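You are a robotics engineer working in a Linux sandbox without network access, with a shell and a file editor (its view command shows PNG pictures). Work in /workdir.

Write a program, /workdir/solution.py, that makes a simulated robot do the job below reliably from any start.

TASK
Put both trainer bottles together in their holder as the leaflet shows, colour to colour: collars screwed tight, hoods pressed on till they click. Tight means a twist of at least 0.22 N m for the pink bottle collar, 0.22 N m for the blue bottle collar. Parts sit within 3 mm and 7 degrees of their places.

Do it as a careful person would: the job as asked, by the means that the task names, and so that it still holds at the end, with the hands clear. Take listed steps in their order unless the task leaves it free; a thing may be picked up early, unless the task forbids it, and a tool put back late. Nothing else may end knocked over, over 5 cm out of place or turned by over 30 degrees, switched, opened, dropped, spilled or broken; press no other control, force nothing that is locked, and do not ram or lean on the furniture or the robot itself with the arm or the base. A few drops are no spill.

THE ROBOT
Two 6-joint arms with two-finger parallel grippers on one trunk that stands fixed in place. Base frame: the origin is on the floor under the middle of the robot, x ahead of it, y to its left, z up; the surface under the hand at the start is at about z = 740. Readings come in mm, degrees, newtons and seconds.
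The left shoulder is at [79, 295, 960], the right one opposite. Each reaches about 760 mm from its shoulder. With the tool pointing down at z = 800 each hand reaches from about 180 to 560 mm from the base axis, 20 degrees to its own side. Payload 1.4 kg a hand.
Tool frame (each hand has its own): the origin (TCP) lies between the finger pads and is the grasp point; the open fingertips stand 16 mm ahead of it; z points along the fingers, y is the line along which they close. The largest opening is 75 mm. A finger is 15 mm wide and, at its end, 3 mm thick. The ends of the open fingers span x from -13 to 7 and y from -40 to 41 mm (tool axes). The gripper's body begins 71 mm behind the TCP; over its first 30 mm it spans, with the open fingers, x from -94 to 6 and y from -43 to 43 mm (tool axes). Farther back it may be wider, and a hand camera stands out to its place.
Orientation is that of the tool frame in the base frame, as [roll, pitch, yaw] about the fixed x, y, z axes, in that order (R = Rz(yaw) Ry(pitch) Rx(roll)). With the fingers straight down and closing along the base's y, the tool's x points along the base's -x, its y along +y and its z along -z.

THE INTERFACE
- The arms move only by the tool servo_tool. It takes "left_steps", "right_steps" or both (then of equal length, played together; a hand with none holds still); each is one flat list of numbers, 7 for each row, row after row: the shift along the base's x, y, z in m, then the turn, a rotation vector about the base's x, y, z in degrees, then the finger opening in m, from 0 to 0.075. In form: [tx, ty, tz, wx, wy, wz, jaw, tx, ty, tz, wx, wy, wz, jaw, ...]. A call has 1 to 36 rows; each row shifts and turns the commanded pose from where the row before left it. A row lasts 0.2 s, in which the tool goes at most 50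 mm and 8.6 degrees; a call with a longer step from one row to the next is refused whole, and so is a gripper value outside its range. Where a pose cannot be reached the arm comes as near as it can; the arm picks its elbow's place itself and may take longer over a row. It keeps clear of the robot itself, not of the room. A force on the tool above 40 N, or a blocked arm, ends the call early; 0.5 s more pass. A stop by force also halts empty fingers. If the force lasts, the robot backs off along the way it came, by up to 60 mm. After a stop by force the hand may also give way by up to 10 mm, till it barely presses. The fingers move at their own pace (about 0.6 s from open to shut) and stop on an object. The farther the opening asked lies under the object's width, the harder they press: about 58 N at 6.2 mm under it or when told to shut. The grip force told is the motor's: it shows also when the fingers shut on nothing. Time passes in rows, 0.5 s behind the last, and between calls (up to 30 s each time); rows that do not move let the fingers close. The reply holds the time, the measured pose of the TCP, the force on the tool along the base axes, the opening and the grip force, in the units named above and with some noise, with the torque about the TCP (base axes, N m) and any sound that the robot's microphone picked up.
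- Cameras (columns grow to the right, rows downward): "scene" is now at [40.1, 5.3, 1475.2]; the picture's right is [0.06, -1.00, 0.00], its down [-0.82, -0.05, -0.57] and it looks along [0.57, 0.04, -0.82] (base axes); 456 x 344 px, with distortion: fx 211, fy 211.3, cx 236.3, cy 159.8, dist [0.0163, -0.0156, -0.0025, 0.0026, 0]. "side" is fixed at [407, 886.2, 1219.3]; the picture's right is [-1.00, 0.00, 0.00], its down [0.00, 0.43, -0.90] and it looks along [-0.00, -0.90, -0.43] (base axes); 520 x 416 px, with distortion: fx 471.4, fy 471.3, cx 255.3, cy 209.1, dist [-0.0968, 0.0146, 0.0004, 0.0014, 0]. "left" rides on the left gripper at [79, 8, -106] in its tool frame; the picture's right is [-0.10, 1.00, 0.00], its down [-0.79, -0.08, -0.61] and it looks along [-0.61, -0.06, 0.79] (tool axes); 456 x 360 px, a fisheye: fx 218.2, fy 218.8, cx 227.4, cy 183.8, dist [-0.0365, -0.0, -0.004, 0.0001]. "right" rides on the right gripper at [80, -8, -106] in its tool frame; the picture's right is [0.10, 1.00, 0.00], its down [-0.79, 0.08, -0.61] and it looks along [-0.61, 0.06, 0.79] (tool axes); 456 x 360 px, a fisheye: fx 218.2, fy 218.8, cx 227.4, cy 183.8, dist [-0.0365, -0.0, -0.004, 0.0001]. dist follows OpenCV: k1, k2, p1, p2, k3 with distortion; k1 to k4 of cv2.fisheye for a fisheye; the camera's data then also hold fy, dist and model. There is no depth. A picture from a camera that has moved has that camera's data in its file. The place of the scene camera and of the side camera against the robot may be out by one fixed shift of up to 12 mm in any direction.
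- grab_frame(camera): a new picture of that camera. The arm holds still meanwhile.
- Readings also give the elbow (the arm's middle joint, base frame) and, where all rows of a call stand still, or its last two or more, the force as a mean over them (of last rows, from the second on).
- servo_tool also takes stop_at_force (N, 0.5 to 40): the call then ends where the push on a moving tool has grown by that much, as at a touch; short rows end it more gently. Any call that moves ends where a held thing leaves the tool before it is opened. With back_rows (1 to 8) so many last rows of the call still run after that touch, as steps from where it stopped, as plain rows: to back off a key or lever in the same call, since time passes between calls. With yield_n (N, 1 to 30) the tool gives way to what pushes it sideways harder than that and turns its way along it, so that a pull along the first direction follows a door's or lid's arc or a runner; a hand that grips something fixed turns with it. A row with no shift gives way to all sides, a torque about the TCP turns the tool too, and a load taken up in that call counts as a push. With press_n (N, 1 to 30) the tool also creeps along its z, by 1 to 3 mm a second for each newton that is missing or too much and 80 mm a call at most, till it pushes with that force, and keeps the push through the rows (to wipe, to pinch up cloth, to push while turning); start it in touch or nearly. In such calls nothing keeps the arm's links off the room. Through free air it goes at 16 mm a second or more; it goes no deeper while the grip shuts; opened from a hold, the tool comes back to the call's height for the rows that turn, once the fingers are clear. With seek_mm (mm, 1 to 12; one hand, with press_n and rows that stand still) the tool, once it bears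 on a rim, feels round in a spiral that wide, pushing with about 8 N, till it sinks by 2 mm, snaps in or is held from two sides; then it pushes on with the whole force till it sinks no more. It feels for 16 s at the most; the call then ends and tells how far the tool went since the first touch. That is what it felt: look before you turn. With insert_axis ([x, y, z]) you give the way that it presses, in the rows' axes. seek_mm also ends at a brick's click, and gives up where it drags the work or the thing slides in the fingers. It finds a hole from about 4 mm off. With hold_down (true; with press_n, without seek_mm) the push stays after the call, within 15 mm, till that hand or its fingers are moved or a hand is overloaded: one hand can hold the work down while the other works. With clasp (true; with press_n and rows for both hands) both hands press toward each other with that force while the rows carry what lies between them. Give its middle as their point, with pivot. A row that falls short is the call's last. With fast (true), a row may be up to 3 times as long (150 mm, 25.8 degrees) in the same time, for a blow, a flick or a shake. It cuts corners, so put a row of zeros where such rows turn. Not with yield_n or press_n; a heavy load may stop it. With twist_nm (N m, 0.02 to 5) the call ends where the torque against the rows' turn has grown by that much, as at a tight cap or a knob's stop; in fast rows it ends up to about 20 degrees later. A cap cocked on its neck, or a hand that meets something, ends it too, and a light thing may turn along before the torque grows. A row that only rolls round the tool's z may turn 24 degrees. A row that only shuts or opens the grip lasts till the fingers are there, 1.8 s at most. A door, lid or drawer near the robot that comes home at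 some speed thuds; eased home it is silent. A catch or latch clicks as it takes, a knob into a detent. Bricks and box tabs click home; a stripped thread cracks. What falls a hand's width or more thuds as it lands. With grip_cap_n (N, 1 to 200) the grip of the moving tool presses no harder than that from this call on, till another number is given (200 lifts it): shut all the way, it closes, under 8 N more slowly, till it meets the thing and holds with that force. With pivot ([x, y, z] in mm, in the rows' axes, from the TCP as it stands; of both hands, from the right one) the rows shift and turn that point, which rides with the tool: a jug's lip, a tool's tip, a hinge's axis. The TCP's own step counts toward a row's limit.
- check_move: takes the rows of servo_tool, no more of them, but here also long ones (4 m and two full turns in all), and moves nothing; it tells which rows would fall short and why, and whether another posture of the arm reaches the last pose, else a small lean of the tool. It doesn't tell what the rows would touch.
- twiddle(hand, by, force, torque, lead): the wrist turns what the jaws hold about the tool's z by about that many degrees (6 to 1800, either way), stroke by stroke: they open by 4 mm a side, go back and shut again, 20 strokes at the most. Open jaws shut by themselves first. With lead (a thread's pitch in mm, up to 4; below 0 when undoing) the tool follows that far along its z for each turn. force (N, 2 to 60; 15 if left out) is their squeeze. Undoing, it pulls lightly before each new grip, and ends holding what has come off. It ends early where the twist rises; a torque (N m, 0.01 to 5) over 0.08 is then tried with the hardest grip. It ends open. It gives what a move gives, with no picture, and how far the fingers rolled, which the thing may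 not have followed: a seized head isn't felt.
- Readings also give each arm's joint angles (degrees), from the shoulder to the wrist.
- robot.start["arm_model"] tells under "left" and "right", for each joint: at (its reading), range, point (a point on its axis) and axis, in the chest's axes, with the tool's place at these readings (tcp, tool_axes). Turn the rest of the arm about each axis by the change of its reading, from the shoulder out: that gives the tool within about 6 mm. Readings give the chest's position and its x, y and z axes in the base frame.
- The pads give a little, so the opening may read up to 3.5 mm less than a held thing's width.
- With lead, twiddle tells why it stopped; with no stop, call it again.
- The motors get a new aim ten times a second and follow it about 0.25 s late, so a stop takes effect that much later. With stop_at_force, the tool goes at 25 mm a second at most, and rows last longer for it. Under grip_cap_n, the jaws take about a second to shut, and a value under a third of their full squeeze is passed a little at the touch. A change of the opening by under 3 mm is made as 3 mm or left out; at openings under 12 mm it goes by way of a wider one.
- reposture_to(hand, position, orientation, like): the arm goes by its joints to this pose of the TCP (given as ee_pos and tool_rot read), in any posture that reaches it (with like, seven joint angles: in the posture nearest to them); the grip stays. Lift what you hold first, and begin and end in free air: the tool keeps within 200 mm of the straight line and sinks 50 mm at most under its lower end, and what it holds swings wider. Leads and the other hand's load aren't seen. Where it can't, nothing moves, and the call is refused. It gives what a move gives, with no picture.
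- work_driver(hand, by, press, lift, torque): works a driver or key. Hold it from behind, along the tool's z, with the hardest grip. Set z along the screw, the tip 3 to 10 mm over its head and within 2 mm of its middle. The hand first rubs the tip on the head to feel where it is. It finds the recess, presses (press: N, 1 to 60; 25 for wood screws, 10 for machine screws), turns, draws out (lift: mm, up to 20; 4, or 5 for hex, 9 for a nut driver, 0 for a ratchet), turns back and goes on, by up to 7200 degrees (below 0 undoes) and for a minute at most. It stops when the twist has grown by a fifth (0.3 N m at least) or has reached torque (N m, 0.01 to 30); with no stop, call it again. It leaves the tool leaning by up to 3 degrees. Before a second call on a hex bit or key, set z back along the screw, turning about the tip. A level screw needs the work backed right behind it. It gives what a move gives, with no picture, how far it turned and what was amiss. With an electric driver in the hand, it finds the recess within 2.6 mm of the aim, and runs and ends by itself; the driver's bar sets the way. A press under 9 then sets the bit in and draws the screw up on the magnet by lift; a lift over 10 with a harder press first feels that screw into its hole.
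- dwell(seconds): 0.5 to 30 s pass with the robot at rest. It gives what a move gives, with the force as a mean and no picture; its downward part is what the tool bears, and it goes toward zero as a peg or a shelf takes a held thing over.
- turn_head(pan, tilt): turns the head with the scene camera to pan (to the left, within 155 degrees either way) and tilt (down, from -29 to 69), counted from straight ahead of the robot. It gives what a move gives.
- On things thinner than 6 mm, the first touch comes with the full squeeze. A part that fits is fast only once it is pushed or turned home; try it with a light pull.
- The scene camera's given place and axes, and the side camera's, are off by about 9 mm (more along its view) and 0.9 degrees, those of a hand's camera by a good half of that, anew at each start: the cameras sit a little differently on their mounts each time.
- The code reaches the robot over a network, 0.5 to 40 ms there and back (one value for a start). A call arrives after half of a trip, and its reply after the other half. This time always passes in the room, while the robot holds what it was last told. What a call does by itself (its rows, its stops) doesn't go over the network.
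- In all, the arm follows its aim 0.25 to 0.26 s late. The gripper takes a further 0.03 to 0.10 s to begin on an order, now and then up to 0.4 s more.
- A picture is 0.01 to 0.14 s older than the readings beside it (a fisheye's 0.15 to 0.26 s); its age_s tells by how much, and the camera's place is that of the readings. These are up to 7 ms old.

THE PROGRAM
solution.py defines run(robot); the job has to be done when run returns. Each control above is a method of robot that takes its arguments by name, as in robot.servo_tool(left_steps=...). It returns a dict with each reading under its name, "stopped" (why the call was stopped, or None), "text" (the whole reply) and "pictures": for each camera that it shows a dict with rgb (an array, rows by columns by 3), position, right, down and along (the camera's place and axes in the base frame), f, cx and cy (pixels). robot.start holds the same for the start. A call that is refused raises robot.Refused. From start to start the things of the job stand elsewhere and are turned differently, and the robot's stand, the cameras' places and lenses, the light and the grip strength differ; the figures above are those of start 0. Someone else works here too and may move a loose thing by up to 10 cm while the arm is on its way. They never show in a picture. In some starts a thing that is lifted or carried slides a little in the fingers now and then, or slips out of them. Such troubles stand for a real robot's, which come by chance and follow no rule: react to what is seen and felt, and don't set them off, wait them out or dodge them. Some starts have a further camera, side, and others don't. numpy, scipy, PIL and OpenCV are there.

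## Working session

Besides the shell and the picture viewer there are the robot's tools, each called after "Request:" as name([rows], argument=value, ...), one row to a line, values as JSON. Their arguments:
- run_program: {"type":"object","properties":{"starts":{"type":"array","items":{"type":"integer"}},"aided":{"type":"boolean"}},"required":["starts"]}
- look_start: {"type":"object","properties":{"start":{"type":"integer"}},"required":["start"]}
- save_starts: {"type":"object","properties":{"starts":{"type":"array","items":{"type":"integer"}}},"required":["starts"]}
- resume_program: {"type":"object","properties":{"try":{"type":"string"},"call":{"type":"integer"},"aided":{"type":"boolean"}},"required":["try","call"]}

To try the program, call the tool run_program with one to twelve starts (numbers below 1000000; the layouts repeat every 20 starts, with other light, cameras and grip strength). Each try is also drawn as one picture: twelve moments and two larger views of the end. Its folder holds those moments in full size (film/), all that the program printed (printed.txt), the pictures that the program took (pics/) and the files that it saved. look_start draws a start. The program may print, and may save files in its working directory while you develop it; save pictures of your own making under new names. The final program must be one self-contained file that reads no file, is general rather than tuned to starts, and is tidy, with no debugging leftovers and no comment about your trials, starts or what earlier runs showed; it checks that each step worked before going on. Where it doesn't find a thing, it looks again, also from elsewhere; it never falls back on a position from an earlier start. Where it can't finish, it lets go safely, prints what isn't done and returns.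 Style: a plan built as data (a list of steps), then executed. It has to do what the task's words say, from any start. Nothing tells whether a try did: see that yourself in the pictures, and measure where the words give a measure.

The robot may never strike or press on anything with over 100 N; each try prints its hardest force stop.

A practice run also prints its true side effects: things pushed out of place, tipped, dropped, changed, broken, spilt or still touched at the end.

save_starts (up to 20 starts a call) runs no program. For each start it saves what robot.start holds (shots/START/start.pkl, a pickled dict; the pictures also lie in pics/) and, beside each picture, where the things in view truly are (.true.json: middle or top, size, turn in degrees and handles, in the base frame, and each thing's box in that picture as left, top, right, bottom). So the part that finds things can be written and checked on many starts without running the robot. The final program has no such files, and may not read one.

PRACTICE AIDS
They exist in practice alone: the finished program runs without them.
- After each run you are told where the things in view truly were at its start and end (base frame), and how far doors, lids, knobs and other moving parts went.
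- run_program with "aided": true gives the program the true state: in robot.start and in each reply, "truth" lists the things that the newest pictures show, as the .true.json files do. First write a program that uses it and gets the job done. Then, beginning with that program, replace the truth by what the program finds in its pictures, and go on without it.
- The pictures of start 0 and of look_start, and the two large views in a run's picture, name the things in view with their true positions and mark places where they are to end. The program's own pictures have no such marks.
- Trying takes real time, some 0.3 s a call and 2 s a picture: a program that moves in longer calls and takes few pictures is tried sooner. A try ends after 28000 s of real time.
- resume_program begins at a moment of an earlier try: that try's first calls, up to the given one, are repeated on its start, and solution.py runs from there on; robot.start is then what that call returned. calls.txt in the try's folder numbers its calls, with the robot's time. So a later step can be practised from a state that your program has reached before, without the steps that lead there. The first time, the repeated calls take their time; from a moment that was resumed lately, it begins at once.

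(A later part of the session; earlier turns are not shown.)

Request:
run_program(starts=[1,2,4,10,15], aided=true)

```text
start 1: the program ran to its end; ended at 253 s after 263 calls; force stops 0; side effects: pink teat is still touched; picture: runs/006_start1/film.png
truly, at the start (base frame, mm): twin bottle holder middle [436.0, 78.0, 754.0], turned -42.0 degrees; pink trainer bottle middle [501.0, 273.0, 800.0], turned -92.0 degrees; pink handle ring middle [492.0, 394.0, 777.0], turned -92.0 degrees; vent straw middle [413.0, 439.0, 793.0], turned -92.0 degrees; wide teat middle [427.0, 322.0, 764.0], turned -92.0 degrees; blue trainer bottle middle [511.0, -137.0, 800.0], turned 65.0 degrees; blue handle ring middle [488.0, -270.0, 777.0], turned -94.0 degrees; vent straw middle [406.0, -308.0, 793.0], turned -94.0 degrees; wide teat middle [431.0, -193.0, 764.0], turned -94.0 degrees; pink bottle collar middle [365.0, 274.0, 756.0], turned -92.0 degrees; pink teat hood middle [366.0, 377.0, 766.0], turned -92.0 degrees; blue bottle collar middle [374.0, -139.0, 756.0], turned -94.0 degrees; blue teat hood middle [365.0, -242.0, 766.0], turned -94.0 degrees; cream bottle tray middle [437.0, -222.0, 773.0], turned -94.0 degrees; white bottle tray middle [436.0, 350.0, 773.0], turned -92.0 degrees; trainer bottle leaflet middle [724.0, 23.0, 873.0], turned -89.0 degrees
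truly, at the end (base frame, mm): twin bottle holder middle [436.0, 78.0, 754.0], turned -42.0 degrees; pink trainer bottle middle [388.0, 122.0, 804.0], turned -121.0 degrees; pink handle ring middle [388.0, 122.0, 812.0], turned 138.0 degrees; vent straw middle [387.0, 122.0, 824.0], turned -135.0 degrees; wide teat middle [426.0, 322.0, 819.0], turned -92.0 degrees; blue trainer bottle middle [485.0, 35.0, 804.0], turned 84.0 degrees; blue handle ring middle [485.0, 34.0, 812.0], turned -43.0 degrees; vent straw middle [492.0, 29.0, 828.0], turned -55.0 degrees; wide teat middle [430.0, -193.0, 764.0], turned -94.0 degrees; pink bottle collar middle [365.0, 273.0, 756.0], turned -91.0 degrees; pink teat hood middle [365.0, 376.0, 766.0], turned -91.0 degrees; blue bottle collar middle [374.0, -139.0, 756.0], turned -94.0 degrees; blue teat hood middle [365.0, -242.0, 766.0], turned -94.0 degrees; white bottle tray middle [435.0, 349.0, 773.0], turned -91.0 degrees; cream bottle tray middle [437.0, -222.0, 773.0], turned -94.0 degrees; steamer rudder middle [408.0, 144.0, 491.0], turned 0.0 degrees

start 2: the program ran to its end; ended at 16 s after 18 calls; force stops 0; side effects: none; picture: runs/006_start2/film.png
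truly, at the start (base frame, mm): twin bottle holder middle [534.0, 7.0, 754.0], turned 102.0 degrees; pink trainer bottle middle [644.0, 238.0, 796.0], turned -167.0 degrees; pink handle ring middle [545.0, 335.0, 777.0], turned -90.0 degrees; vent straw middle [465.0, 378.0, 793.0], turned -90.0 degrees; wide teat middle [482.0, 262.0, 764.0], turned -90.0 degrees; blue trainer bottle middle [566.0, -202.0, 800.0], turned -93.0 degrees; blue handle ring middle [547.0, -321.0, 777.0], turned -93.0 degrees; vent straw middle [465.0, -360.0, 793.0], turned -93.0 degrees; wide teat middle [488.0, -245.0, 764.0], turned -93.0 degrees; pink bottle collar middle [422.0, 212.0, 756.0], turned -90.0 degrees; pink teat hood middle [420.0, 315.0, 766.0], turned -90.0 degrees; blue bottle collar middle [431.0, -192.0, 756.0], turned -93.0 degrees; blue teat hood middle [423.0, -294.0, 766.0], turned -93.0 degrees; cream bottle tray middle [494.0, -273.0, 773.0], turned -93.0 degrees; white bottle tray middle [490.0, 290.0, 773.0], turned -90.0 degrees
truly, at the end (base frame, mm): twin bottle holder middle [534.0, 7.0, 754.0], turned 102.0 degrees; pink trainer bottle middle [644.0, 238.0, 796.0], turned -167.0 degrees; pink handle ring middle [545.0, 335.0, 777.0], turned -90.0 degrees; vent straw middle [465.0, 378.0, 793.0], turned -90.0 degrees; wide teat middle [482.0, 262.0, 764.0], turned -90.0 degrees; blue trainer bottle middle [566.0, -202.0, 800.0], turned -93.0 degrees; blue handle ring middle [547.0, -321.0, 777.0], turned -93.0 degrees; vent straw middle [465.0, -360.0, 793.0], turned -93.0 degrees; wide teat middle [488.0, -245.0, 764.0], turned -93.0 degrees; pink bottle collar middle [422.0, 212.0, 756.0], turned -90.0 degrees; pink teat hood middle [420.0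, 315.0, 766.0], turned -90.0 degrees; blue bottle collar middle [431.0, -192.0, 756.0], turned -93.0 degrees; blue teat hood middle [423.0, -294.0, 766.0], turned -93.0 degrees; cream bottle tray middle [494.0, -273.0, 773.0], turned -93.0 degrees; white bottle tray middle [490.0, 290.0, 773.0], turned -90.0 degrees

start 4: the program ran to its end; ended at 73 s after 67 calls; force stops 0; side effects: none; picture: runs/006_start4/film.png
truly, at the start (base frame, mm): twin bottle holder middle [300.0, 43.0, 754.0], turned 2.0 degrees; pink trainer bottle middle [414.0, 301.0, 800.0], turned -83.0 degrees; pink handle ring middle [387.0, 419.0, 777.0], turned -83.0 degrees; vent straw middle [303.0, 452.0, 793.0], turned -83.0 degrees; wide teat middle [333.0, 339.0, 764.0], turned -83.0 degrees; blue trainer bottle middle [418.0, -166.0, 800.0], turned -89.0 degrees; blue handle ring middle [407.0, -287.0, 777.0], turned -89.0 degrees; vent straw middle [328.0, -331.0, 793.0], turned -89.0 degrees; wide teat middle [343.0, -215.0, 764.0], turned -89.0 degrees; pink bottle collar middle [280.0, 282.0, 756.0], turned -83.0 degrees; pink teat hood middle [265.0, 384.0, 766.0], turned -83.0 degrees; blue bottle collar middle [282.0, -166.0, 756.0], turned -89.0 degrees; blue teat hood middle [282.0, -269.0, 766.0], turned -89.0 degrees; cream bottle tray middle [351.0, -243.0, 773.0], turned -89.0 degrees; white bottle tray middle [338.0, 368.0, 773.0], turned -83.0 degrees; trainer bottle leaflet middle [611.0, 56.0, 873.0], turned -84.0 degrees
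truly, at the end (base frame, mm): twin bottle holder middle [300.0, 43.0, 754.0], turned 2.0 degrees; pink trainer bottle middle [236.0, 40.0, 804.0], turned -94.0 degrees; pink handle ring middle [387.0, 419.0, 777.0], turned -83.0 degrees; vent straw middle [303.0, 452.0, 793.0], turned -83.0 degrees; wide teat middle [333.0, 339.0, 764.0], turned -83.0 degrees; blue trainer bottle middle [418.0, -166.0, 800.0], turned -89.0 degrees; blue handle ring middle [407.0, -287.0, 777.0], turned -89.0 degrees; vent straw middle [328.0, -331.0, 793.0], turned -89.0 degrees; wide teat middle [343.0, -215.0, 764.0], turned -89.0 degrees; pink bottle collar middle [280.0, 282.0, 756.0], turned -83.0 degrees; pink teat hood middle [265.0, 384.0, 766.0], turned -83.0 degrees; blue bottle collar middle [282.0, -166.0, 756.0], turned -89.0 degrees; blue teat hood middle [282.0, -269.0, 766.0], turned -89.0 degrees; cream bottle tray middle [351.0, -243.0, 773.0], turned -89.0 degrees; white bottle tray middle [338.0, 368.0, 773.0], turned -83.0 degrees; trainer bottle leaflet middle [611.0, 56.0, 873.0], turned -84.0 degrees

start 10: the program ran to its end; ended at 110 s after 104 calls; force stops 0; side effects: none; picture: runs/006_start10/film.png
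truly, at the start (base frame, mm): twin bottle holder middle [394.0, 49.0, 754.0], turned -94.0 degrees; pink trainer bottle middle [452.0, 265.0, 800.0], turned -97.0 degrees; pink handle ring middle [453.0, 386.0, 777.0], turned -97.0 degrees; vent straw middle [379.0, 437.0, 793.0], turned -97.0 degrees; wide teat middle [382.0, 320.0, 764.0], turned -97.0 degrees; blue trainer bottle middle [504.0, -40.0, 796.0], turned 10.0 degrees; blue handle ring middle [446.0, -275.0, 777.0], turned -91.0 degrees; vent straw middle [365.0, -316.0, 793.0], turned -91.0 degrees; wide teat middle [384.0, -201.0, 764.0], turned -91.0 degrees; pink bottle collar middle [317.0, 277.0, 756.0], turned -97.0 degrees; pink teat hood middle [327.0, 380.0, 766.0], turned -97.0 degrees; blue bottle collar middle [325.0, -150.0, 756.0], turned -91.0 degrees; blue teat hood middle [321.0, -253.0, 766.0], turned -91.0 degrees; cream bottle tray middle [392.0, -229.0, 773.0], turned -91.0 degrees; white bottle tray middle [394.0, 347.0, 773.0], turned -97.0 degrees; trainer bottle leaflet middle [678.0, 25.0, 873.0], turned -85.0 degrees
truly, at the end (base frame, mm): twin bottle holder middle [394.0, 49.0, 754.0], turned -94.0 degrees; pink trainer bottle middle [398.0, 114.0, 804.0], turned -117.0 degrees; pink handle ring middle [453.0, 386.0, 777.0], turned -97.0 degrees; vent straw middle [379.0, 437.0, 793.0], turned -97.0 degrees; wide teat middle [382.0, 320.0, 764.0], turned -97.0 degrees; blue trainer bottle middle [390.0, -16.0, 804.0], turned 20.0 degrees; blue handle ring middle [446.0, -275.0, 777.0], turned -91.0 degrees; vent straw middle [365.0, -316.0, 793.0], turned -91.0 degrees; wide teat middle [384.0, -201.0, 764.0], turned -91.0 degrees; pink bottle collar middle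 [317.0, 277.0, 756.0], turned -97.0 degrees; pink teat hood middle [327.0, 380.0, 766.0], turned -97.0 degrees; blue bottle collar middle [325.0, -150.0, 756.0], turned -91.0 degrees; blue teat hood middle [321.0, -253.0, 766.0], turned -91.0 degrees; white bottle tray middle [394.0, 347.0, 773.0], turned -97.0 degrees; cream bottle tray middle [392.0, -229.0, 773.0], turned -91.0 degrees; folded blue t-shirt middle [844.0, 444.0, 770.0], turned 91.0 degrees

start 15: the program ran to its end; ended at 66 s after 66 calls; force stops 0; side effects: none; picture: runs/006_start15/film.png
truly, at the start (base frame, mm): twin bottle holder middle [403.0, 0.0, 754.0], turned -176.0 degrees; pink trainer bottle middle [473.0, 211.0, 800.0], turned -89.0 degrees; pink handle ring middle [457.0, 331.0, 777.0], turned -89.0 degrees; vent straw middle [376.0, 372.0, 793.0], turned -89.0 degrees; wide teat middle [396.0, 256.0, 764.0], turned -89.0 degrees; blue trainer bottle middle [456.0, -204.0, 800.0], turned -83.0 degrees; blue handle ring middle [458.0, -324.0, 777.0], turned -83.0 degrees; vent straw middle [384.0, -377.0, 793.0], turned -83.0 degrees; wide teat middle [386.0, -260.0, 764.0], turned -83.0 degrees; pink bottle collar middle [337.0, 205.0, 756.0], turned -89.0 degrees; pink teat hood middle [332.0, 308.0, 766.0], turned -89.0 degrees; blue bottle collar middle [321.0, -217.0, 756.0], turned -83.0 degrees; blue teat hood middle [332.0, -320.0, 766.0], turned -83.0 degrees; cream bottle tray middle [398.0, -286.0, 773.0], turned -83.0 degrees; white bottle tray middle [403.0, 284.0, 773.0], turned -89.0 degrees; trainer bottle leaflet middle [669.0, 0.0, 873.0], turned -93.0 degrees
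truly, at the end (base frame, mm): twin bottle holder middle [403.0, 0.0, 754.0], turned -176.0 degrees; pink trainer bottle middle [468.0, 5.0, 804.0], turned -118.0 degrees; pink handle ring middle [457.0, 331.0, 777.0], turned -89.0 degrees; vent straw middle [376.0, 372.0, 793.0], turned -89.0 degrees; wide teat middle [396.0, 256.0, 764.0], turned -89.0 degrees; blue trainer bottle middle [456.0, -204.0, 800.0], turned -83.0 degrees; blue handle ring middle [458.0, -324.0, 777.0], turned -83.0 degrees; vent straw middle [384.0, -377.0, 793.0], turned -83.0 degrees; wide teat middle [386.0, -260.0, 764.0], turned -83.0 degrees; pink bottle collar middle [337.0, 205.0, 756.0], turned -89.0 degrees; pink teat hood middle [332.0, 308.0, 766.0], turned -89.0 degrees; blue bottle collar middle [321.0, -217.0, 756.0], turned -83.0 degrees; blue teat hood middle [332.0, -320.0, 766.0], turned -83.0 degrees; cream bottle tray middle [398.0, -286.0, 773.0], turned -83.0 degrees; white bottle tray middle [403.0, 284.0, 773.0], turned -89.0 degrees; trainer bottle leaflet middle [669.0, 0.0, 873.0], turned -93.0 degrees
```

```bash
cd /workdir; cut -c1-230 runs/006_start1/out.txt | head -150
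```

```text
      pink well [383.3 112.4 740.3] lean 0.9 yaw -13 true [387.7 121.5 754. ] [740.0, 768.0] -42.0 0
      pink bottle [500.1 263.2 742.1] lean 0.3 yaw -13 true [501. 273. 800.] [744.0, 856.0] -92.0 0
      pink ring [490.2 383.9 802.7] lean 0.2 yaw 88 true [492. 394. 777.] [746.0, 809.0] -92.0 0
      pink straw [410.8 430.5 743.8] lean 1.3 yaw 4 true [413. 439. 793.] [744.0, 842.0] -92.0 0
      pink teat [424.  313.4 744. ] lean 0.7 yaw 1 true [427. 322. 764.] [744.0, 784.0] -92.0 0
      pink collar [362.1 266.  744.8] lean 0.7 yaw -0 true [365. 274. 756.] [744.0, 769.0] -92.0 0
      pink hood [363.2 369.3 744. ] lean 1.8 yaw -17 true [366. 377. 766.] [744.0, 788.0] -92.0 0
      blue well [478.9  25.1 739.8] lean 0.9 yaw -1 true [484.3  34.5 754. ] [740.0, 768.0] -42.0 0
      blue bottle [ 503.4 -145.2  743.6] lean 0.4 yaw -5 true [ 511. -137.  800.] [744.0, 856.0] 65.0 0
      blue ring [ 479.3 -279.3  803.4] lean 0.6 yaw 85 true [ 488. -270.  777.] [746.0, 809.0] -94.0 0
      blue straw [ 395.6 -315.5  743.6] lean 0.6 yaw -17 true [ 406. -308.  793.] [744.0, 842.0] -94.0 0
      blue teat [ 422.3 -201.8  744. ] lean 1.3 yaw -1 true [ 431. -193.  764.] [744.0, 784.0] -94.0 0
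      blue collar [ 366.7 -147.   745.1] lean 0.4 yaw 1 true [ 374. -139.  756.] [744.0, 769.0] -94.0 0
      blue hood [ 355.9 -249.   743.2] lean 0.7 yaw -20 true [ 365. -242.  766.] [744.0, 788.0] -94.0 0
#### state survey call 18 t=16.3
===== pink bottle ('left', 20, np.float64(0.0), np.float64(-30.0))
  look 21 r pwe9 pbo10 pte9 pco7 bwe10 
  look 22 l pwe8 pbo8 pri9 pst10 pte8 bwe9 
  look 24 l pwe9 pbo7 pri9 pte9 bwe10 
  look 26 l pwe9 pbo7 pri8 pte9 bwe9 
   fingers n28 z 826.0 lag [-0.2 -0.9 -1.4] [-0.1 -0.1 -0.2] F [1.1, 0.1, 2.1] T [-0.04, 0.02, 0.02] w 50.2 g 15.2
  look 30 l pwe8 pbo9 pri9 pst9 pte8 bwe9  | held bottle 0.94 in [28.   0.1 78.9] lean 0.8 off [116.2 152.8  58.8] true [113.3 153.5] z[809.0, 921.0] t0
  look 32 l pwe9 pbo9 pri10 pte10 pco10 bbo9 bte8 bco8  | held bottle 0.95 in [28.4  0.2 79.3] lean 1.0 off [-1.3  1.5 43.9] true [-3.7  1.5] z[791.0, 904.0] t1
  look 33 r pwe10 pbo9 pco9 bwe10  | held bottle 0.86 in [28.6  0.2 79. ] lean 0.8 off [-1.9  1.9 44.5] true [-3.7  1.5] z[791.0, 904.0] t1
  look 35 l pwe9 pbo9 pri10 pte10 pco10 bbo9 bte8 bco8 bho10  | held bottle 0.90 in [28.5  0.2 79. ] lean 0.1 off [ 0.1  0.  36.3] true [-1.7  0.5] z[783.0, 896.0] t1
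  look 36 r pwe10 pbo9 pco8 bwe10  | held bottle 0.89 in [28.5  0.3 78.9] lean 0.1 off [-0.2  0.2 36.7] true [-1.7 -0.5] z[783.0, 896.0] t1
  look 38 l pwe9 pbo9 pri10 pte10 pco10 bbo9 bte8 bco9 bho6  | held bottle 0.92 in [28.5  0.2 78.9] lean 0.1 off [-0.5  0.2 25.6] true [-1.7 -0.5] z[773.0, 886.0] t1
  look 39 r pwe9 pbo8 pco8 bwe10  | held bottle 0.84 in [28.5  0.3 78.9] lean 0.1 off [-0.6  0.3 25.9] true [-1.7 -0.5] z[773.0, 886.0] t1
  look 41 l pwe8 pbo9 pri10 pte10 pco10 bbo9 bte9 bco9 bho10  | held bottle 0.92 in [28.5  0.2 78.9] lean 0.1 off [ 0.3 -0.2 26.5] true [-1.7 -0.5] z[773.0, 886.0] t1
  look 42 r pwe9 pbo9 pco8 bwe10  | held bottle 0.85 in [28.5  0.3 78.9] lean 0.1 off [ 0.2 -0.1 26.9] true [-1.7 -0.5] z[773.0, 886.0] t1
#### state hover_pink_bottle call 42 t=44.0
   hover n42 z 857.0 lag [-0.6 -0.  -0.7] [-0.2 -0.2 -0.1] F [1.1, 0.0, -1.4] T [-0.01, 0.01, 0.01] w 50.2 g 15.7
   h 21 at [ 1.2  0.8 21.7] n43 z 851.8 lag [-1.3 -0.9 -1.3] [-0.2  0.  -0.2] F [0.5, -1.5, 0.4] T [0.01, 0.01, -0.02] w 50.2 g 15.8
   h 17 at [ 0.3  0.4 17.4] n44 z 847.5 lag [-0.7 -0.4 -1. ] [-0.2 -0.2 -0.2] F [-3.5, 2.1, 0.0] T [-0.05, -0.01, -0.06] w 50.2 g 16.1
   h 8 at [ 0.9 -0.3  8.3] n45 z 838.4 lag [-1.3  0.2 -0.8] [-0.1 -0.1 -0.1] F [-3.9, 1.2, -0.6] T [-0.01, -0.03, -0.01] w 50.2 g 15.5
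   h 3 at [0.7 0.8 4.1] n46 z 834.2 lag [-1.2 -0.8 -1.6] [-0.2 -0.2 -0.2] F [-2.0, 0.9, -0.3] T [0.01, 0.02, -0.03] w 50.2 g 16.2
   h 0 at [0.  0.2 1.4] n47 z 831.6 lag [-0.6 -0.2 -1.9] [-0.2 -0.2 -0.1] F [0.4, 0.8, 3.6] T [0.01, 0.12, -0.04] w 50.2 g 15.5
   h -3 at [ 0.9 -0.   0.6] n48 z 830.8 lag [-1.3  0.1 -4.1] [-0.2 -0.1 -0.1] F [-0.5, 0.0, 9.0] T [-0.05, 0.13, -0.03] w 50.2 g 15.9
  look 49 l pwe9 pbo8 pte10 pco10 bte9 bco10 bho10  | held bottle 0.85 in [28.5  0.3 78.9] lean 0.2 off [ 1.7 -0.3  1. ] true [-0.7  0.5] z[748.0, 860.0] t0
  look 50 r pwe9 pbo8 pco9 bwe9  | held bottle 0.82 in [28.5  0.3 78.9] lean 0.2 off [ 1.6 -0.2  1.2] true [-0.7  0.5] z[748.0, 860.0] t0
#### state down_pink_bottle call 50 t=53.1
   fingers n51 z 828.4 lag [ 0.4 -0.8 -1.2] [-0.3 -0.2 -0.1] F [-2.4, 1.1, 0.8] T [0.0, 0.03, -0.03] w 67.2 g 0.0
  look 53 l pwe9 pbo8 pri10 pte10 pco10 bwe8 bte8 bco10 
  look 54 r pwe10 pbo8 pco8 bwe9 
      pink well [384.6 112.4 740.2] lean 1.0 yaw -11 true [387.7 121.5 754. ] [740.0, 768.0] -42.0 0
      pink bottle [383.9 113.3 749.9] lean 1.0 yaw -42 true [387. 122. 804.] [748.0, 860.0] -121.0 0
#### state done_pink_bottle call 54 t=56.4
===== blue bottle ('right', 20, np.float64(20.0), np.float64(40.0))
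  look 57 l pwe7 pbo6 bwe10 bbo10 bte7 bco10 bho10 
  look 58 r pwe7 pbo8 bwe8 bbo8 bri9 
  look 60 r pwe6 pbo8 bwe8 bbo8 bri9 bte10 
  look 62 r pwe7 bwe8 bbo9 bri8 bte10 
   fingers n63 z 827.2 lag [-0.4  1.2 -1. ] [-0.1 -0.  -0.1] F [1.0, 0.2, -0.3] T [-0.02, 0.0, 0.01] w 51.6 g 15.9
  look 65 r pwe8 pbo8 bwe8 bbo8 bri9  | held bottle 0.84 in [26.8  0.2 79.1] lean 0.7 off [  24.8 -173.3   60.2] true [  26.7 -172.5] z[808.0, 920.0] t0
  look 67 r pwe9 pbo8 pri6 pte9 pho4 bwe8 bbo8  | held bottle 0.83 in [26.8  0.3 79.6] lean 0.2 off [ 0.7  3.5 48.3] true [-1.3  2.5] z[796.0, 908.0] t0
  look 68 l pwe8 pbo5 bwe10 bbo4 bte8 bco10 bho10  | held bottle 0.38 in [26.8  0.3 79.5] lean 0.3 off [ 0.6  3.4 48.4] true [-1.3  2.5] z[796.0, 908.0] t0
  look 70 r pwe9 pbo9 pri6 pte9 pho5 bwe8 bbo8  | held bottle 0.81 in [26.8  0.3 79.4] lean 0.8 off [-4.9 -1.4 29.9] true [-5.3 -1.5] z[776.0, 889.0] t0
  look 71 l pwe9 pbo5 bwe10 bbo5 bte8 bco10 bho10  | held bottle 0.49 in [26.8  0.3 79.3] lean 0.9 off [-5.  -1.6 30.3] true [-5.3 -1.5] z[776.0, 889.0] t0
  look 73 r pwe8 pbo9 pri6 pte8 pho9 bwe7 bbo8  | held bottle 0.77 in [26.8  0.3 79.3] lean 0.1 off [-1.1  1.  28.1] true [-2.3  1.5] z[775.0, 887.0] t1
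  look 74 l pwe9 pbo5 bwe10 bbo7 bte8 bco10 bho10  | held bottle 0.73 in [26.8  0.3 79.3] lean 0.1 off [-1.1  0.8 28.4] true [-2.3  1.5] z[775.0, 887.0] t1
  look 76 r pwe8 pbo9 pri6 pte8 pho9 bwe7 bbo8  | held bottle 0.78 in [26.8  0.3 79.3] lean 0.4 off [ 1.3  0.5 27.8] true [-0.3  0.5] z[774.0, 887.0] t1
  look 77 l pwe10 pbo6 bwe10 bbo7 bte8 bco10 bho10  | held bottle 0.71 in [26.9  0.3 79.2] lean 0.4 off [ 1.3  0.4 28. ] true [-0.3  0.5] z[774.0, 887.0] t1
  look 79 r pwe7 pbo9 pri6 pte7 pho9 bwe6 bbo8  | held bottle 0.76 in [26.9  0.3 79.2] lean 0.2 off [ 1.8  1.1 26.6] true [-0.3  0.5] z[772.0, 885.0] t1
  look 80 l pwe10 pbo6 bwe10 bbo6 bte8 bco10 bho10  | held bottle 0.63 in [26.9  0.3 79.2] lean 0.2 off [ 1.8  0.9 26.7] true [-0.3  0.5] z[772.0, 885.0] t1
  look 82 r pwe8 pbo9 pri6 pte10 pho2 bwe8 bbo8  | held bottle 0.78 in [26.8  0.3 79.2] lean 0.4 off [-1.3 -1.5 22.5] true [-2.3 -1.5] z[768.0, 881.0] t0
  look 83 l pwe10 pbo6 bwe9 bbo7 bte8 bco10 bho10  | held bottle 0.71 in [26.8  0.3 79.2] lean 0.4 off [-1.3 -1.6 22.5] true [-2.3 -1.5] z[768.0, 881.0] t0
#### state hover_blue_bottle call 84 t=81.7
   hover n84 z 856.6 lag [-0.1 -0.8  1.5] [ 0.  -0.1 -0.1] F [-2.2, -1.3, -1.6] T [-0.03, 0.01, -0.01] w 51.6 g 15.8
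   h 21 at [ 1.7  0.1 24.1] n85 z 853.8 lag [-0.1 -0.3 -1.5] [ 0.1 -0.2 -0.1] F [1.1, 0.7, 0.0] T [-0.04, 0.03, 0.0] w 51.6 g 15.5
   h 17 at [ 1.6  0.4 21.6] n86 z 851.3 lag [-0.  -0.6 -3. ] [ 0.1 -0.2 -0.1] F [-1.5, -1.0, 0.0] T [-0.1, 0.02, -0.01] w 51.6 g 15.9
  look 87 r pwe9 pbo8 pri6 pte9 bwe8 bbo8  | held bottle 0.82 in [26.8  0.3 79.2] lean 0.2 off [ 1.5  0.5 21.6] true [-0.3  0.5] z[768.0, 881.0] t1
  look 88 l pwe10 pbo6 bwe10 bbo7 bte8 bco10 bho10  | held bottle 0.70 in [26.9  0.3 79.2] lean 0.2 off [ 1.5  0.4 21.7] true [-0.3  0.5] z[768.0, 881.0] t1
#### state down_blue_bottle call 88 t=84.3
   fingers n89 z 847.5 lag [ 0.9 -0.2  1. ] [ 0.2 -0.2 -0.1] F [4.3, 1.5, 0.0] T [-0.02, 0.03, -0.01] w 67.4 g 0.1
  look 91 r pwe9 pbo8 pte9 bwe8 bbo0 
  look 92 l pwe10 pbo7 bwe10 bbo0 bte8 bco10 bho10 
      blue well [480.9  24.4 740.1] lean 0.9 yaw -2 true [484.3  34.5 754. ] [740.0, 768.0] -42.0 0
      blue bottle [482.4  24.8 767.8] lean 0.2 yaw 17 true [485.  35. 804.] [748.0, 860.0] 85.0 0
#### state done_blue_bottle call 92 t=87.6
===== pink ring ('left', 20, np.float64(77.82113181121832), np.float64(-52.5476582237477))
  look 95 r pwe10 pbo8 pco10 bwe9 bbo0 bco10 
  look 96 l pri9 pst10 pte8 pho10 
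  look 98 l pri8 pst9 pte8 pho10 
  look 100 l pri7 pst8 pte8 pho9 
   fingers n103 z 815.4 lag [-1.2  0.9 -0.9] [ 0.1 -0.2 -0. ] F [-2.1, 0.5, -0.7] T [0.03, -0.02, -0.04] w 51.6 g 11.1
  look 105 l pri9 pst10 pte10 pho10  | held ring 0.86 in [ 4.  -0.1 12. ] lean 0.9 off [108.4 271.4  32.8] true [104. 272.] z[819.0, 883.0] t0
  look 107 l pwe9 pbo8 pri9 bwe8 bbo0 bco10  | held ring 0.87 in [ 4.  -0.1 11.9] lean 0.2 off [ 1.6  1.2 42.8] true [0. 1.] z[828.0, 893.0] t1
  look 108 r pwe9 pbo8 pri9 pco10 bwe8 bbo0 bco10  | held ring 0.91 in [ 4.  -0.2 12.1] lean 0.7 off [ 1.4  0.9 42.3] true [0. 1.] z[828.0, 893.0] t1
  look 110 l pwe9 pbo5 pri8 bwe10 bbo0 bco10  | held ring 0.83 in [ 4.  -0.2 12.1] lean 0.4 off [-0.6 -0.6 31.5] true [-2. -2.] z[818.0, 882.0] t0
  look 111 r pwe9 pbo8 pri9 pco10 bwe9 bbo0 bco10  | held ring 0.91 in [ 4.  -0.2 12.1] lean 0.4 off [-0.8 -0.7 31.5] true [-2. -2.] z[818.0, 882.0] t0
  look 113 l pwe9 pbo4 pri8 bwe9 bbo0 bte10 bco10  | held ring 0.77 in [ 4.  -0.2 12. ] lean 0.3 off [-0.8 -0.4 22.6] true [-2. -2.] z[809.0, 873.0] t0
  look 114 r pwe9 pbo9 pri9 pco10 bwe9 bbo0 bco10  | held ring 0.94 in [ 4.  -0.2 12.1] lean 0.2 off [-0.7 -0.7 22.4] true [-2. -2.] z[809.0, 873.0] t0
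  look 116 l pwe9 pbo5 pri8 bwe9 bbo0 bte10 bco10  | held ring 0.82 in [ 4.  -0.2 12. ] lean 0.4 off [-0.3 -1.4 20.8] true [-1. -2.] z[807.0, 871.0] t1
  look 117 r pwe9 pbo8 pri9 pco10 bwe9 bbo0 bco10  | held ring 0.94 in [ 4.  -0.2 12. ] lean 0.4 off [-0.3 -1.5 20.7] true [-1. -2.] z[807.0, 871.0] t1
  look 119 l pwe9 pbo6 pri8 bwe10 bbo0 bte10 bco10  | held ring 0.79 in [ 4.  -0.2 12. ] lean 0.3 off [-0.1 -0.6 20.1] true [-1. -1.] z[806.0, 870.0] t1
  look 120 r pwe10 pbo8 pri10 pco10 bwe9 bbo0 bco10  | held ring 0.96 in [ 4.  -0.2 12. ] lean 0.3 off [-0.1 -0.7 19.9] true [-1. -1.] z[806.0, 870.0] t1
  look 122 l pwe9 pbo7 pri8 bwe10 bbo0 bco10  | held ring 0.78 in [ 4.  -0.2 12. ] lean 0.4 off [-0.5  0.5 22.2] true [-1.  0.] z[808.0, 872.0] t0
  look 123 r pwe9 pbo8 pri9 pco10 bwe9 bbo0 bco10  | held ring 0.95 in [ 4.  -0.2 12. ] lean 0.4 off [-0.5  0.4 22.1] true [-1.  0.] z[808.0, 872.0] t0
#### state hover_pink_ring call 124 t=120.5
   hover n124 z 878.1 lag [-1.7  0.8 -0.4] [0.2 0.1 0. ] F [-0.7, 0.1, -0.2] T [0.01, 0.0, 0.05] w 51.6 g 11.1
   h 17 at [ 0.6  0.1 19. ] n125 z 875.3 lag [-0.6  0.6 -2.4] [0.1 0.  0. ] F [1.0, -0.9, 0.8] T [0.01, 0.01, 0.0] w 51.6 g 11.5
   h 13 at [ 0.   0.2 13.7] n126 z 870.0 lag [-0.1  0.5 -1.1] [ 0.2 -0.1  0. ] F [-1.0, 0.5, 1.1] T [0.01, 0.03, -0.01] w 51.6 g 11.3
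   h 9 at [ 0.3  0.4 10. ] n127 z 866.4 lag [-0.4  0.3 -1.4] [ 0.2 -0.1 -0.1] F [0.5, -0.1, 1.0] T [0.01, 0.05, -0.05] w 51.6 g 10.9
   h 4 at [0.  0.4 5.8] n128 z 862.1 lag [-0.1  0.3 -2.1] [0.1 0.  0. ] F [-0.2, 0.2, 0.4] T [-0.03, 0.05, 0.0] w 51.6 g 11.3
   h 0 at [0.1 0.1 1.5] n129 z 857.8 lag [-0.2  0.6 -1.8] [ 0.2 -0.1 -0.1] F [0.5, 0.2, 1.0] T [0.03, 0.01, 0.01] w 51.6 g 11.0
   h -3 at [ 0.   0.9 -1.1] n130 z 855.3 lag [-0.1 -0.1 -2.2] [ 0.2 -0.1 -0.1] F [-0.5, -0.4, 0.8] T [0.03, 0.04, 0.05] w 51.6 g 11.2
   h -6 at [ 0.2  0.5 -4.9] n131 z 851.4 lag [-0.3  0.3 -1.3] [ 0.2 -0.1 -0.1] F [0.2, 0.4, 1.6] T [0.02, 0.05, -0.01] w 51.6 g 11.5
   h -9 at [ 0.3  0.1 -7. ] n132 z 849.3 lag [-0.4  0.7 -2.2] [0.3 0.1 0. ] F [-1.0, 0.3, 2.9] T [0.0, 0.06, -0.02] w 51.6 g 11.3
  look 133 l pwe10 pbo6 pri8 bbo0 bco10  | held ring 0.82 in [ 4.  -0.2 12. ] lean 0.4 off [ 0.8  0.2 -6.8] true [-1.  0.] z[780.0, 843.0] t0
  look 134 r pwe10 pbo8 pri9 pco10 bwe9 bbo0 bco10  | held ring 0.94 in [ 4.  -0.2 12. ] lean 0.4 off [ 0.8  0.3 -6.7] true [-1.  0.] z[780.0, 843.0] t0
#### state down_pink_ring call 134 t=130.6
   fingers n135 z 848.7 lag [-0.1  0.4 -1.2] [ 0.3  0.1 -0.1] F [0.3, 0.3, 0.8] T [0.02, 0.02, 0.02] w 65.8 g 0.1
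  look 137 l pwe9 pbo7 pri9 bwe9 bbo0 bco10 
  look 138 r pwe9 pbo8 pri10 pco10 bwe9 bbo0 bco10 
      pink well [384.5 112.7 740.6] lean 1.3 yaw -17 true [387.7 121.5 754. ] [740.0, 768.0] -42.0 0
      pink bottle [383.8 113.3 749.2] lean 0.4 yaw -43 true [388. 122. 804.] [748.0, 860.0] -121.0 0
      pink ring [385.  112.9 837.8] lean 0.1 yaw -42 true [387. 122. 812.] [781.0, 844.0] 138.0 0
#### state done_pink_ring call 138 t=133.5
===== blue ring ('right', 30, np.float64(-64.83543642373434), np.float64(-12.459640437297594))
  look 141 l pwe9 pbo8 pri10 bwe9 bbo0 
  look 142 r bri8 bst7 bho10 
  look 144 r bri8 bst8 bho9 
  look 146 r bri7 bst8 bte8 bho10 
   fingers n147 z 814.7 lag [-0.2 -1.8 -1.6] [-0.  -0.1  0. ] F [1.6, -0.6, 2.3] T [-0.03, 0.07, 0.04] w 51.1 g 13.6
  look 149 r bri8 bst7 bho10  | held ring 0.77 in [ 5.6  0.1 10.8] lean 0.6 off [   0.4 -305.8   14.2] true [   3. -306.] z[819.0, 883.0] t0
  look 151 r pri9 bwe9 bbo0 bri7 bte10  | held ring 0.67 in [ 6.3  0.1 10.4] lean 1.1 off [ 1.4  0.5 43.2] true [1. 1.] z[848.0, 913.0] t1
  look 152 l pwe10 pbo8 pri10 bwe9 bbo0 bri8  | held ring 0.76 in [ 6.4  0.2 10.3] lean 0.7 off [ 1.3  0.7 42.9] true [1. 1.] z[848.0, 913.0] t1
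  look 154 r pri10 bwe9 bbo0 bri8 bte10  | held ring 0.80 in [ 6.4  0.2 10.2] lean 0.3 off [-0.8 -0.4 30.3] true [-1.  0.] z[836.0, 900.0] t0
  look 155 l pwe10 pbo7 pri10 bwe9 bbo0 bri9  | held ring 0.89 in [ 6.5  0.2 10.2] lean 0.4 off [-1.  -0.4 30.4] true [-1.  0.] z[836.0, 900.0] t0
  look 157 r pri7 bwe9 bbo0 bri7 bte10 bco10  | held ring 0.73 in [ 6.4  0.2 10.2] lean 0.4 off [-1.3 -0.3 21. ] true [-2.  0.] z[826.0, 890.0] t1
  look 158 l pwe9 pbo8 pri10 bwe9 bbo0 bri8  | held ring 0.84 in [ 6.5  0.2 10.2] lean 0.4 off [-1.4 -0.2 20.7] true [-2.  0.] z[826.0, 890.0] t1
  look 160 r pri9 bwe9 bbo0 bri8 bte9  | held ring 0.76 in [ 6.5  0.2 10.2] lean 0.4 off [ 0.4  1.5 22.8] true [0. 2.] z[828.0, 892.0] t0
  look 161 l pwe10 pbo8 pri10 bwe9 bbo0 bri9  | held ring 0.87 in [ 6.5  0.2 10.2] lean 0.3 off [ 0.4  1.6 22.7] true [0. 2.] z[828.0, 892.0] t0
  look 163 r pri9 bwe9 bbo0 bri7 bte10 bco10  | held ring 0.74 in [ 6.5  0.2 10.2] lean 0.2 off [-0.4  0.2 20.6] true [-1.  1.] z[826.0, 890.0] t0
  look 164 l pwe9 pbo8 pri10 bwe9 bbo0 bri9  | held ring 0.90 in [ 6.5  0.2 10.2] lean 0.2 off [-0.4  0.3 20.6] true [-1.  1.] z[826.0, 890.0] t0
#### state hover_blue_ring call 164 t=158.6
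   hover n164 z 894.9 lag [-0.  -2.1 -0.9] [-0.2 -0.3 -0.2] F [-1.6, -1.7, -1.3] T [0.03, -0.01, 0.0] w 50.6 g 11.4
   h 17 at [-0.  -0.4 17. ] n165 z 891.4 lag [ 0.2 -1.7 -0.8] [-0.  -0.4 -0.1] F [1.6, 2.8, 1.2] T [-0.01, 0.07, -0.02] w 50.6 g 11.2
   h 13 at [-1.2 -0.6 10.6] n166 z 885.0 lag [ 0.8 -1.4  1.7] [ 0.2 -0.6 -0.2] F [-0.8, -0.4, -0.4] T [0.01, 0.01, 0.0] w 50.6 g 11.4
   h 9 at [-1.5 -0.8  5.9] n167 z 880.3 lag [ 1.  -1.2  2.4] [ 0.2 -0.6 -0.2] F [4.2, 4.4, -0.1] T [-0.01, -0.02, 0.03] w 50.6 g 11.2
   h 4 at [-1.5 -0.6  1.7] n168 z 876.1 lag [ 1.  -1.5  1.6] [ 0.2 -0.6 -0.2] F [3.3, 3.7, 0.3] T [-0.01, 0.05, -0.01] w 50.6 g 11.3
   h 0 at [-1.  -0.6 -2.3] n169 z 872.1 lag [ 0.5 -1.5  1.5] [ 0.1 -0.5 -0.1] F [3.3, 4.2, -0.2] T [0.04, 0.02, 0.02] w 50.6 g 11.3
   h -3 at [-0.8 -1.3 -5.6] n170 z 868.8 lag [ 0.3 -1.3  2.3] [ 0.2 -0.6 -0.1] F [3.5, 3.6, 0.5] T [0.0, 0.02, 0.02] w 50.6 g 11.4
   h -6 at [-1.5 -0.7 -8.7] n171 z 865.7 lag [ 0.9 -1.5  1.7] [ 0.2 -0.6 -0.2] F [4.2, 2.6, 0.3] T [0.05, 0.06, 0.0] w 50.6 g 11.2
   h -9 at [ -1.4  -1.3 -11.9] n172 z 862.5 lag [ 0.9 -0.9  2.2] [ 0.2 -0.6 -0.1] F [2.7, 3.4, 0.2] T [0.01, 0.05, 0.05] w 50.6 g 11.1
  look 173 r pbo3 pri9 bwe9 bbo0 bri8 bte10 bco10  | held ring 0.83 in [ 6.5  0.2 10.2] lean 0.5 off [ -1.6  -0.8 -12.3] true [-1. -1.] z[793.0, 857.0] t1
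  look 174 l pwe10 pbo8 pri10 bwe10 bbo1 bri10  | held ring 0.97 in [ 6.5  0.2 10.2] lean 0.5 off [ -1.6  -0.8 -12.5] true [-1. -1.] z[793.0, 857.0] t1
#### state down_blue_ring call 174 t=168.7
   fingers n175 z 862.7 lag [ 0.5 -1.7  1.4] [ 0.  -0.5 -0.2] F [0.1, 2.1, -0.9] T [0.02, -0.02, 0.0] w 65.8 g 0.0
  look 177 r pri9 bwe8 bbo10 bri10 bte9 
```

```bash
cd /workdir; for s in 2 4 10 15; do echo "== $s"; tail -22 runs/006_start$s/out.txt | grep -v '^    [a-z~ ]*\^\|File\|^    s' | cut -c1-200 | tail -8; done
```

```text
== 2
      blue collar [ 415.  -193.7  744.6] lean 0.5 yaw -1 true [ 431. -192.  756.] [744.0, 769.0] -93.0 0
      blue hood [ 406.4 -296.3  743.8] lean 1.5 yaw -28 true [ 423. -294.  766.] [744.0, 788.0] -93.0 0
#### state survey call 18 t=15.8
Traceback (most recent call last):
AttributeError: 'NoneType' object has no attribute 'p'

== 4
  look 63 r bwe9 bbo7 bri9 bte10 
  look 65 r bwe9 bbo6 bri9 bte10 
  look 67 r bwe8 bbo3 bri8 bte10 
Traceback (most recent call last):
<run_path>.Stuck: the blue bottle is not where it was

== 10
  look 100 l pri9 pst10 pte8 pho10 
  look 102 l pri6 pst9 pte7 pho9 
  look 104 l pri4 pst8 pte7 pho9 
Traceback (most recent call last):
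<run_path>.Stuck: the pink ring is not where it was

== 15
  look 62 r pwe8 pbo2 bwe9 bbo6 bri9 bte10 
  look 64 r pwe7 pbo2 bwe9 bbo6 bri9 bte10 
  look 66 r pwe7 pbo2 bwe9 bbo4 bri8 bte10 
Traceback (most recent call last):
<run_path>.Stuck: the blue bottle is not where it was
```

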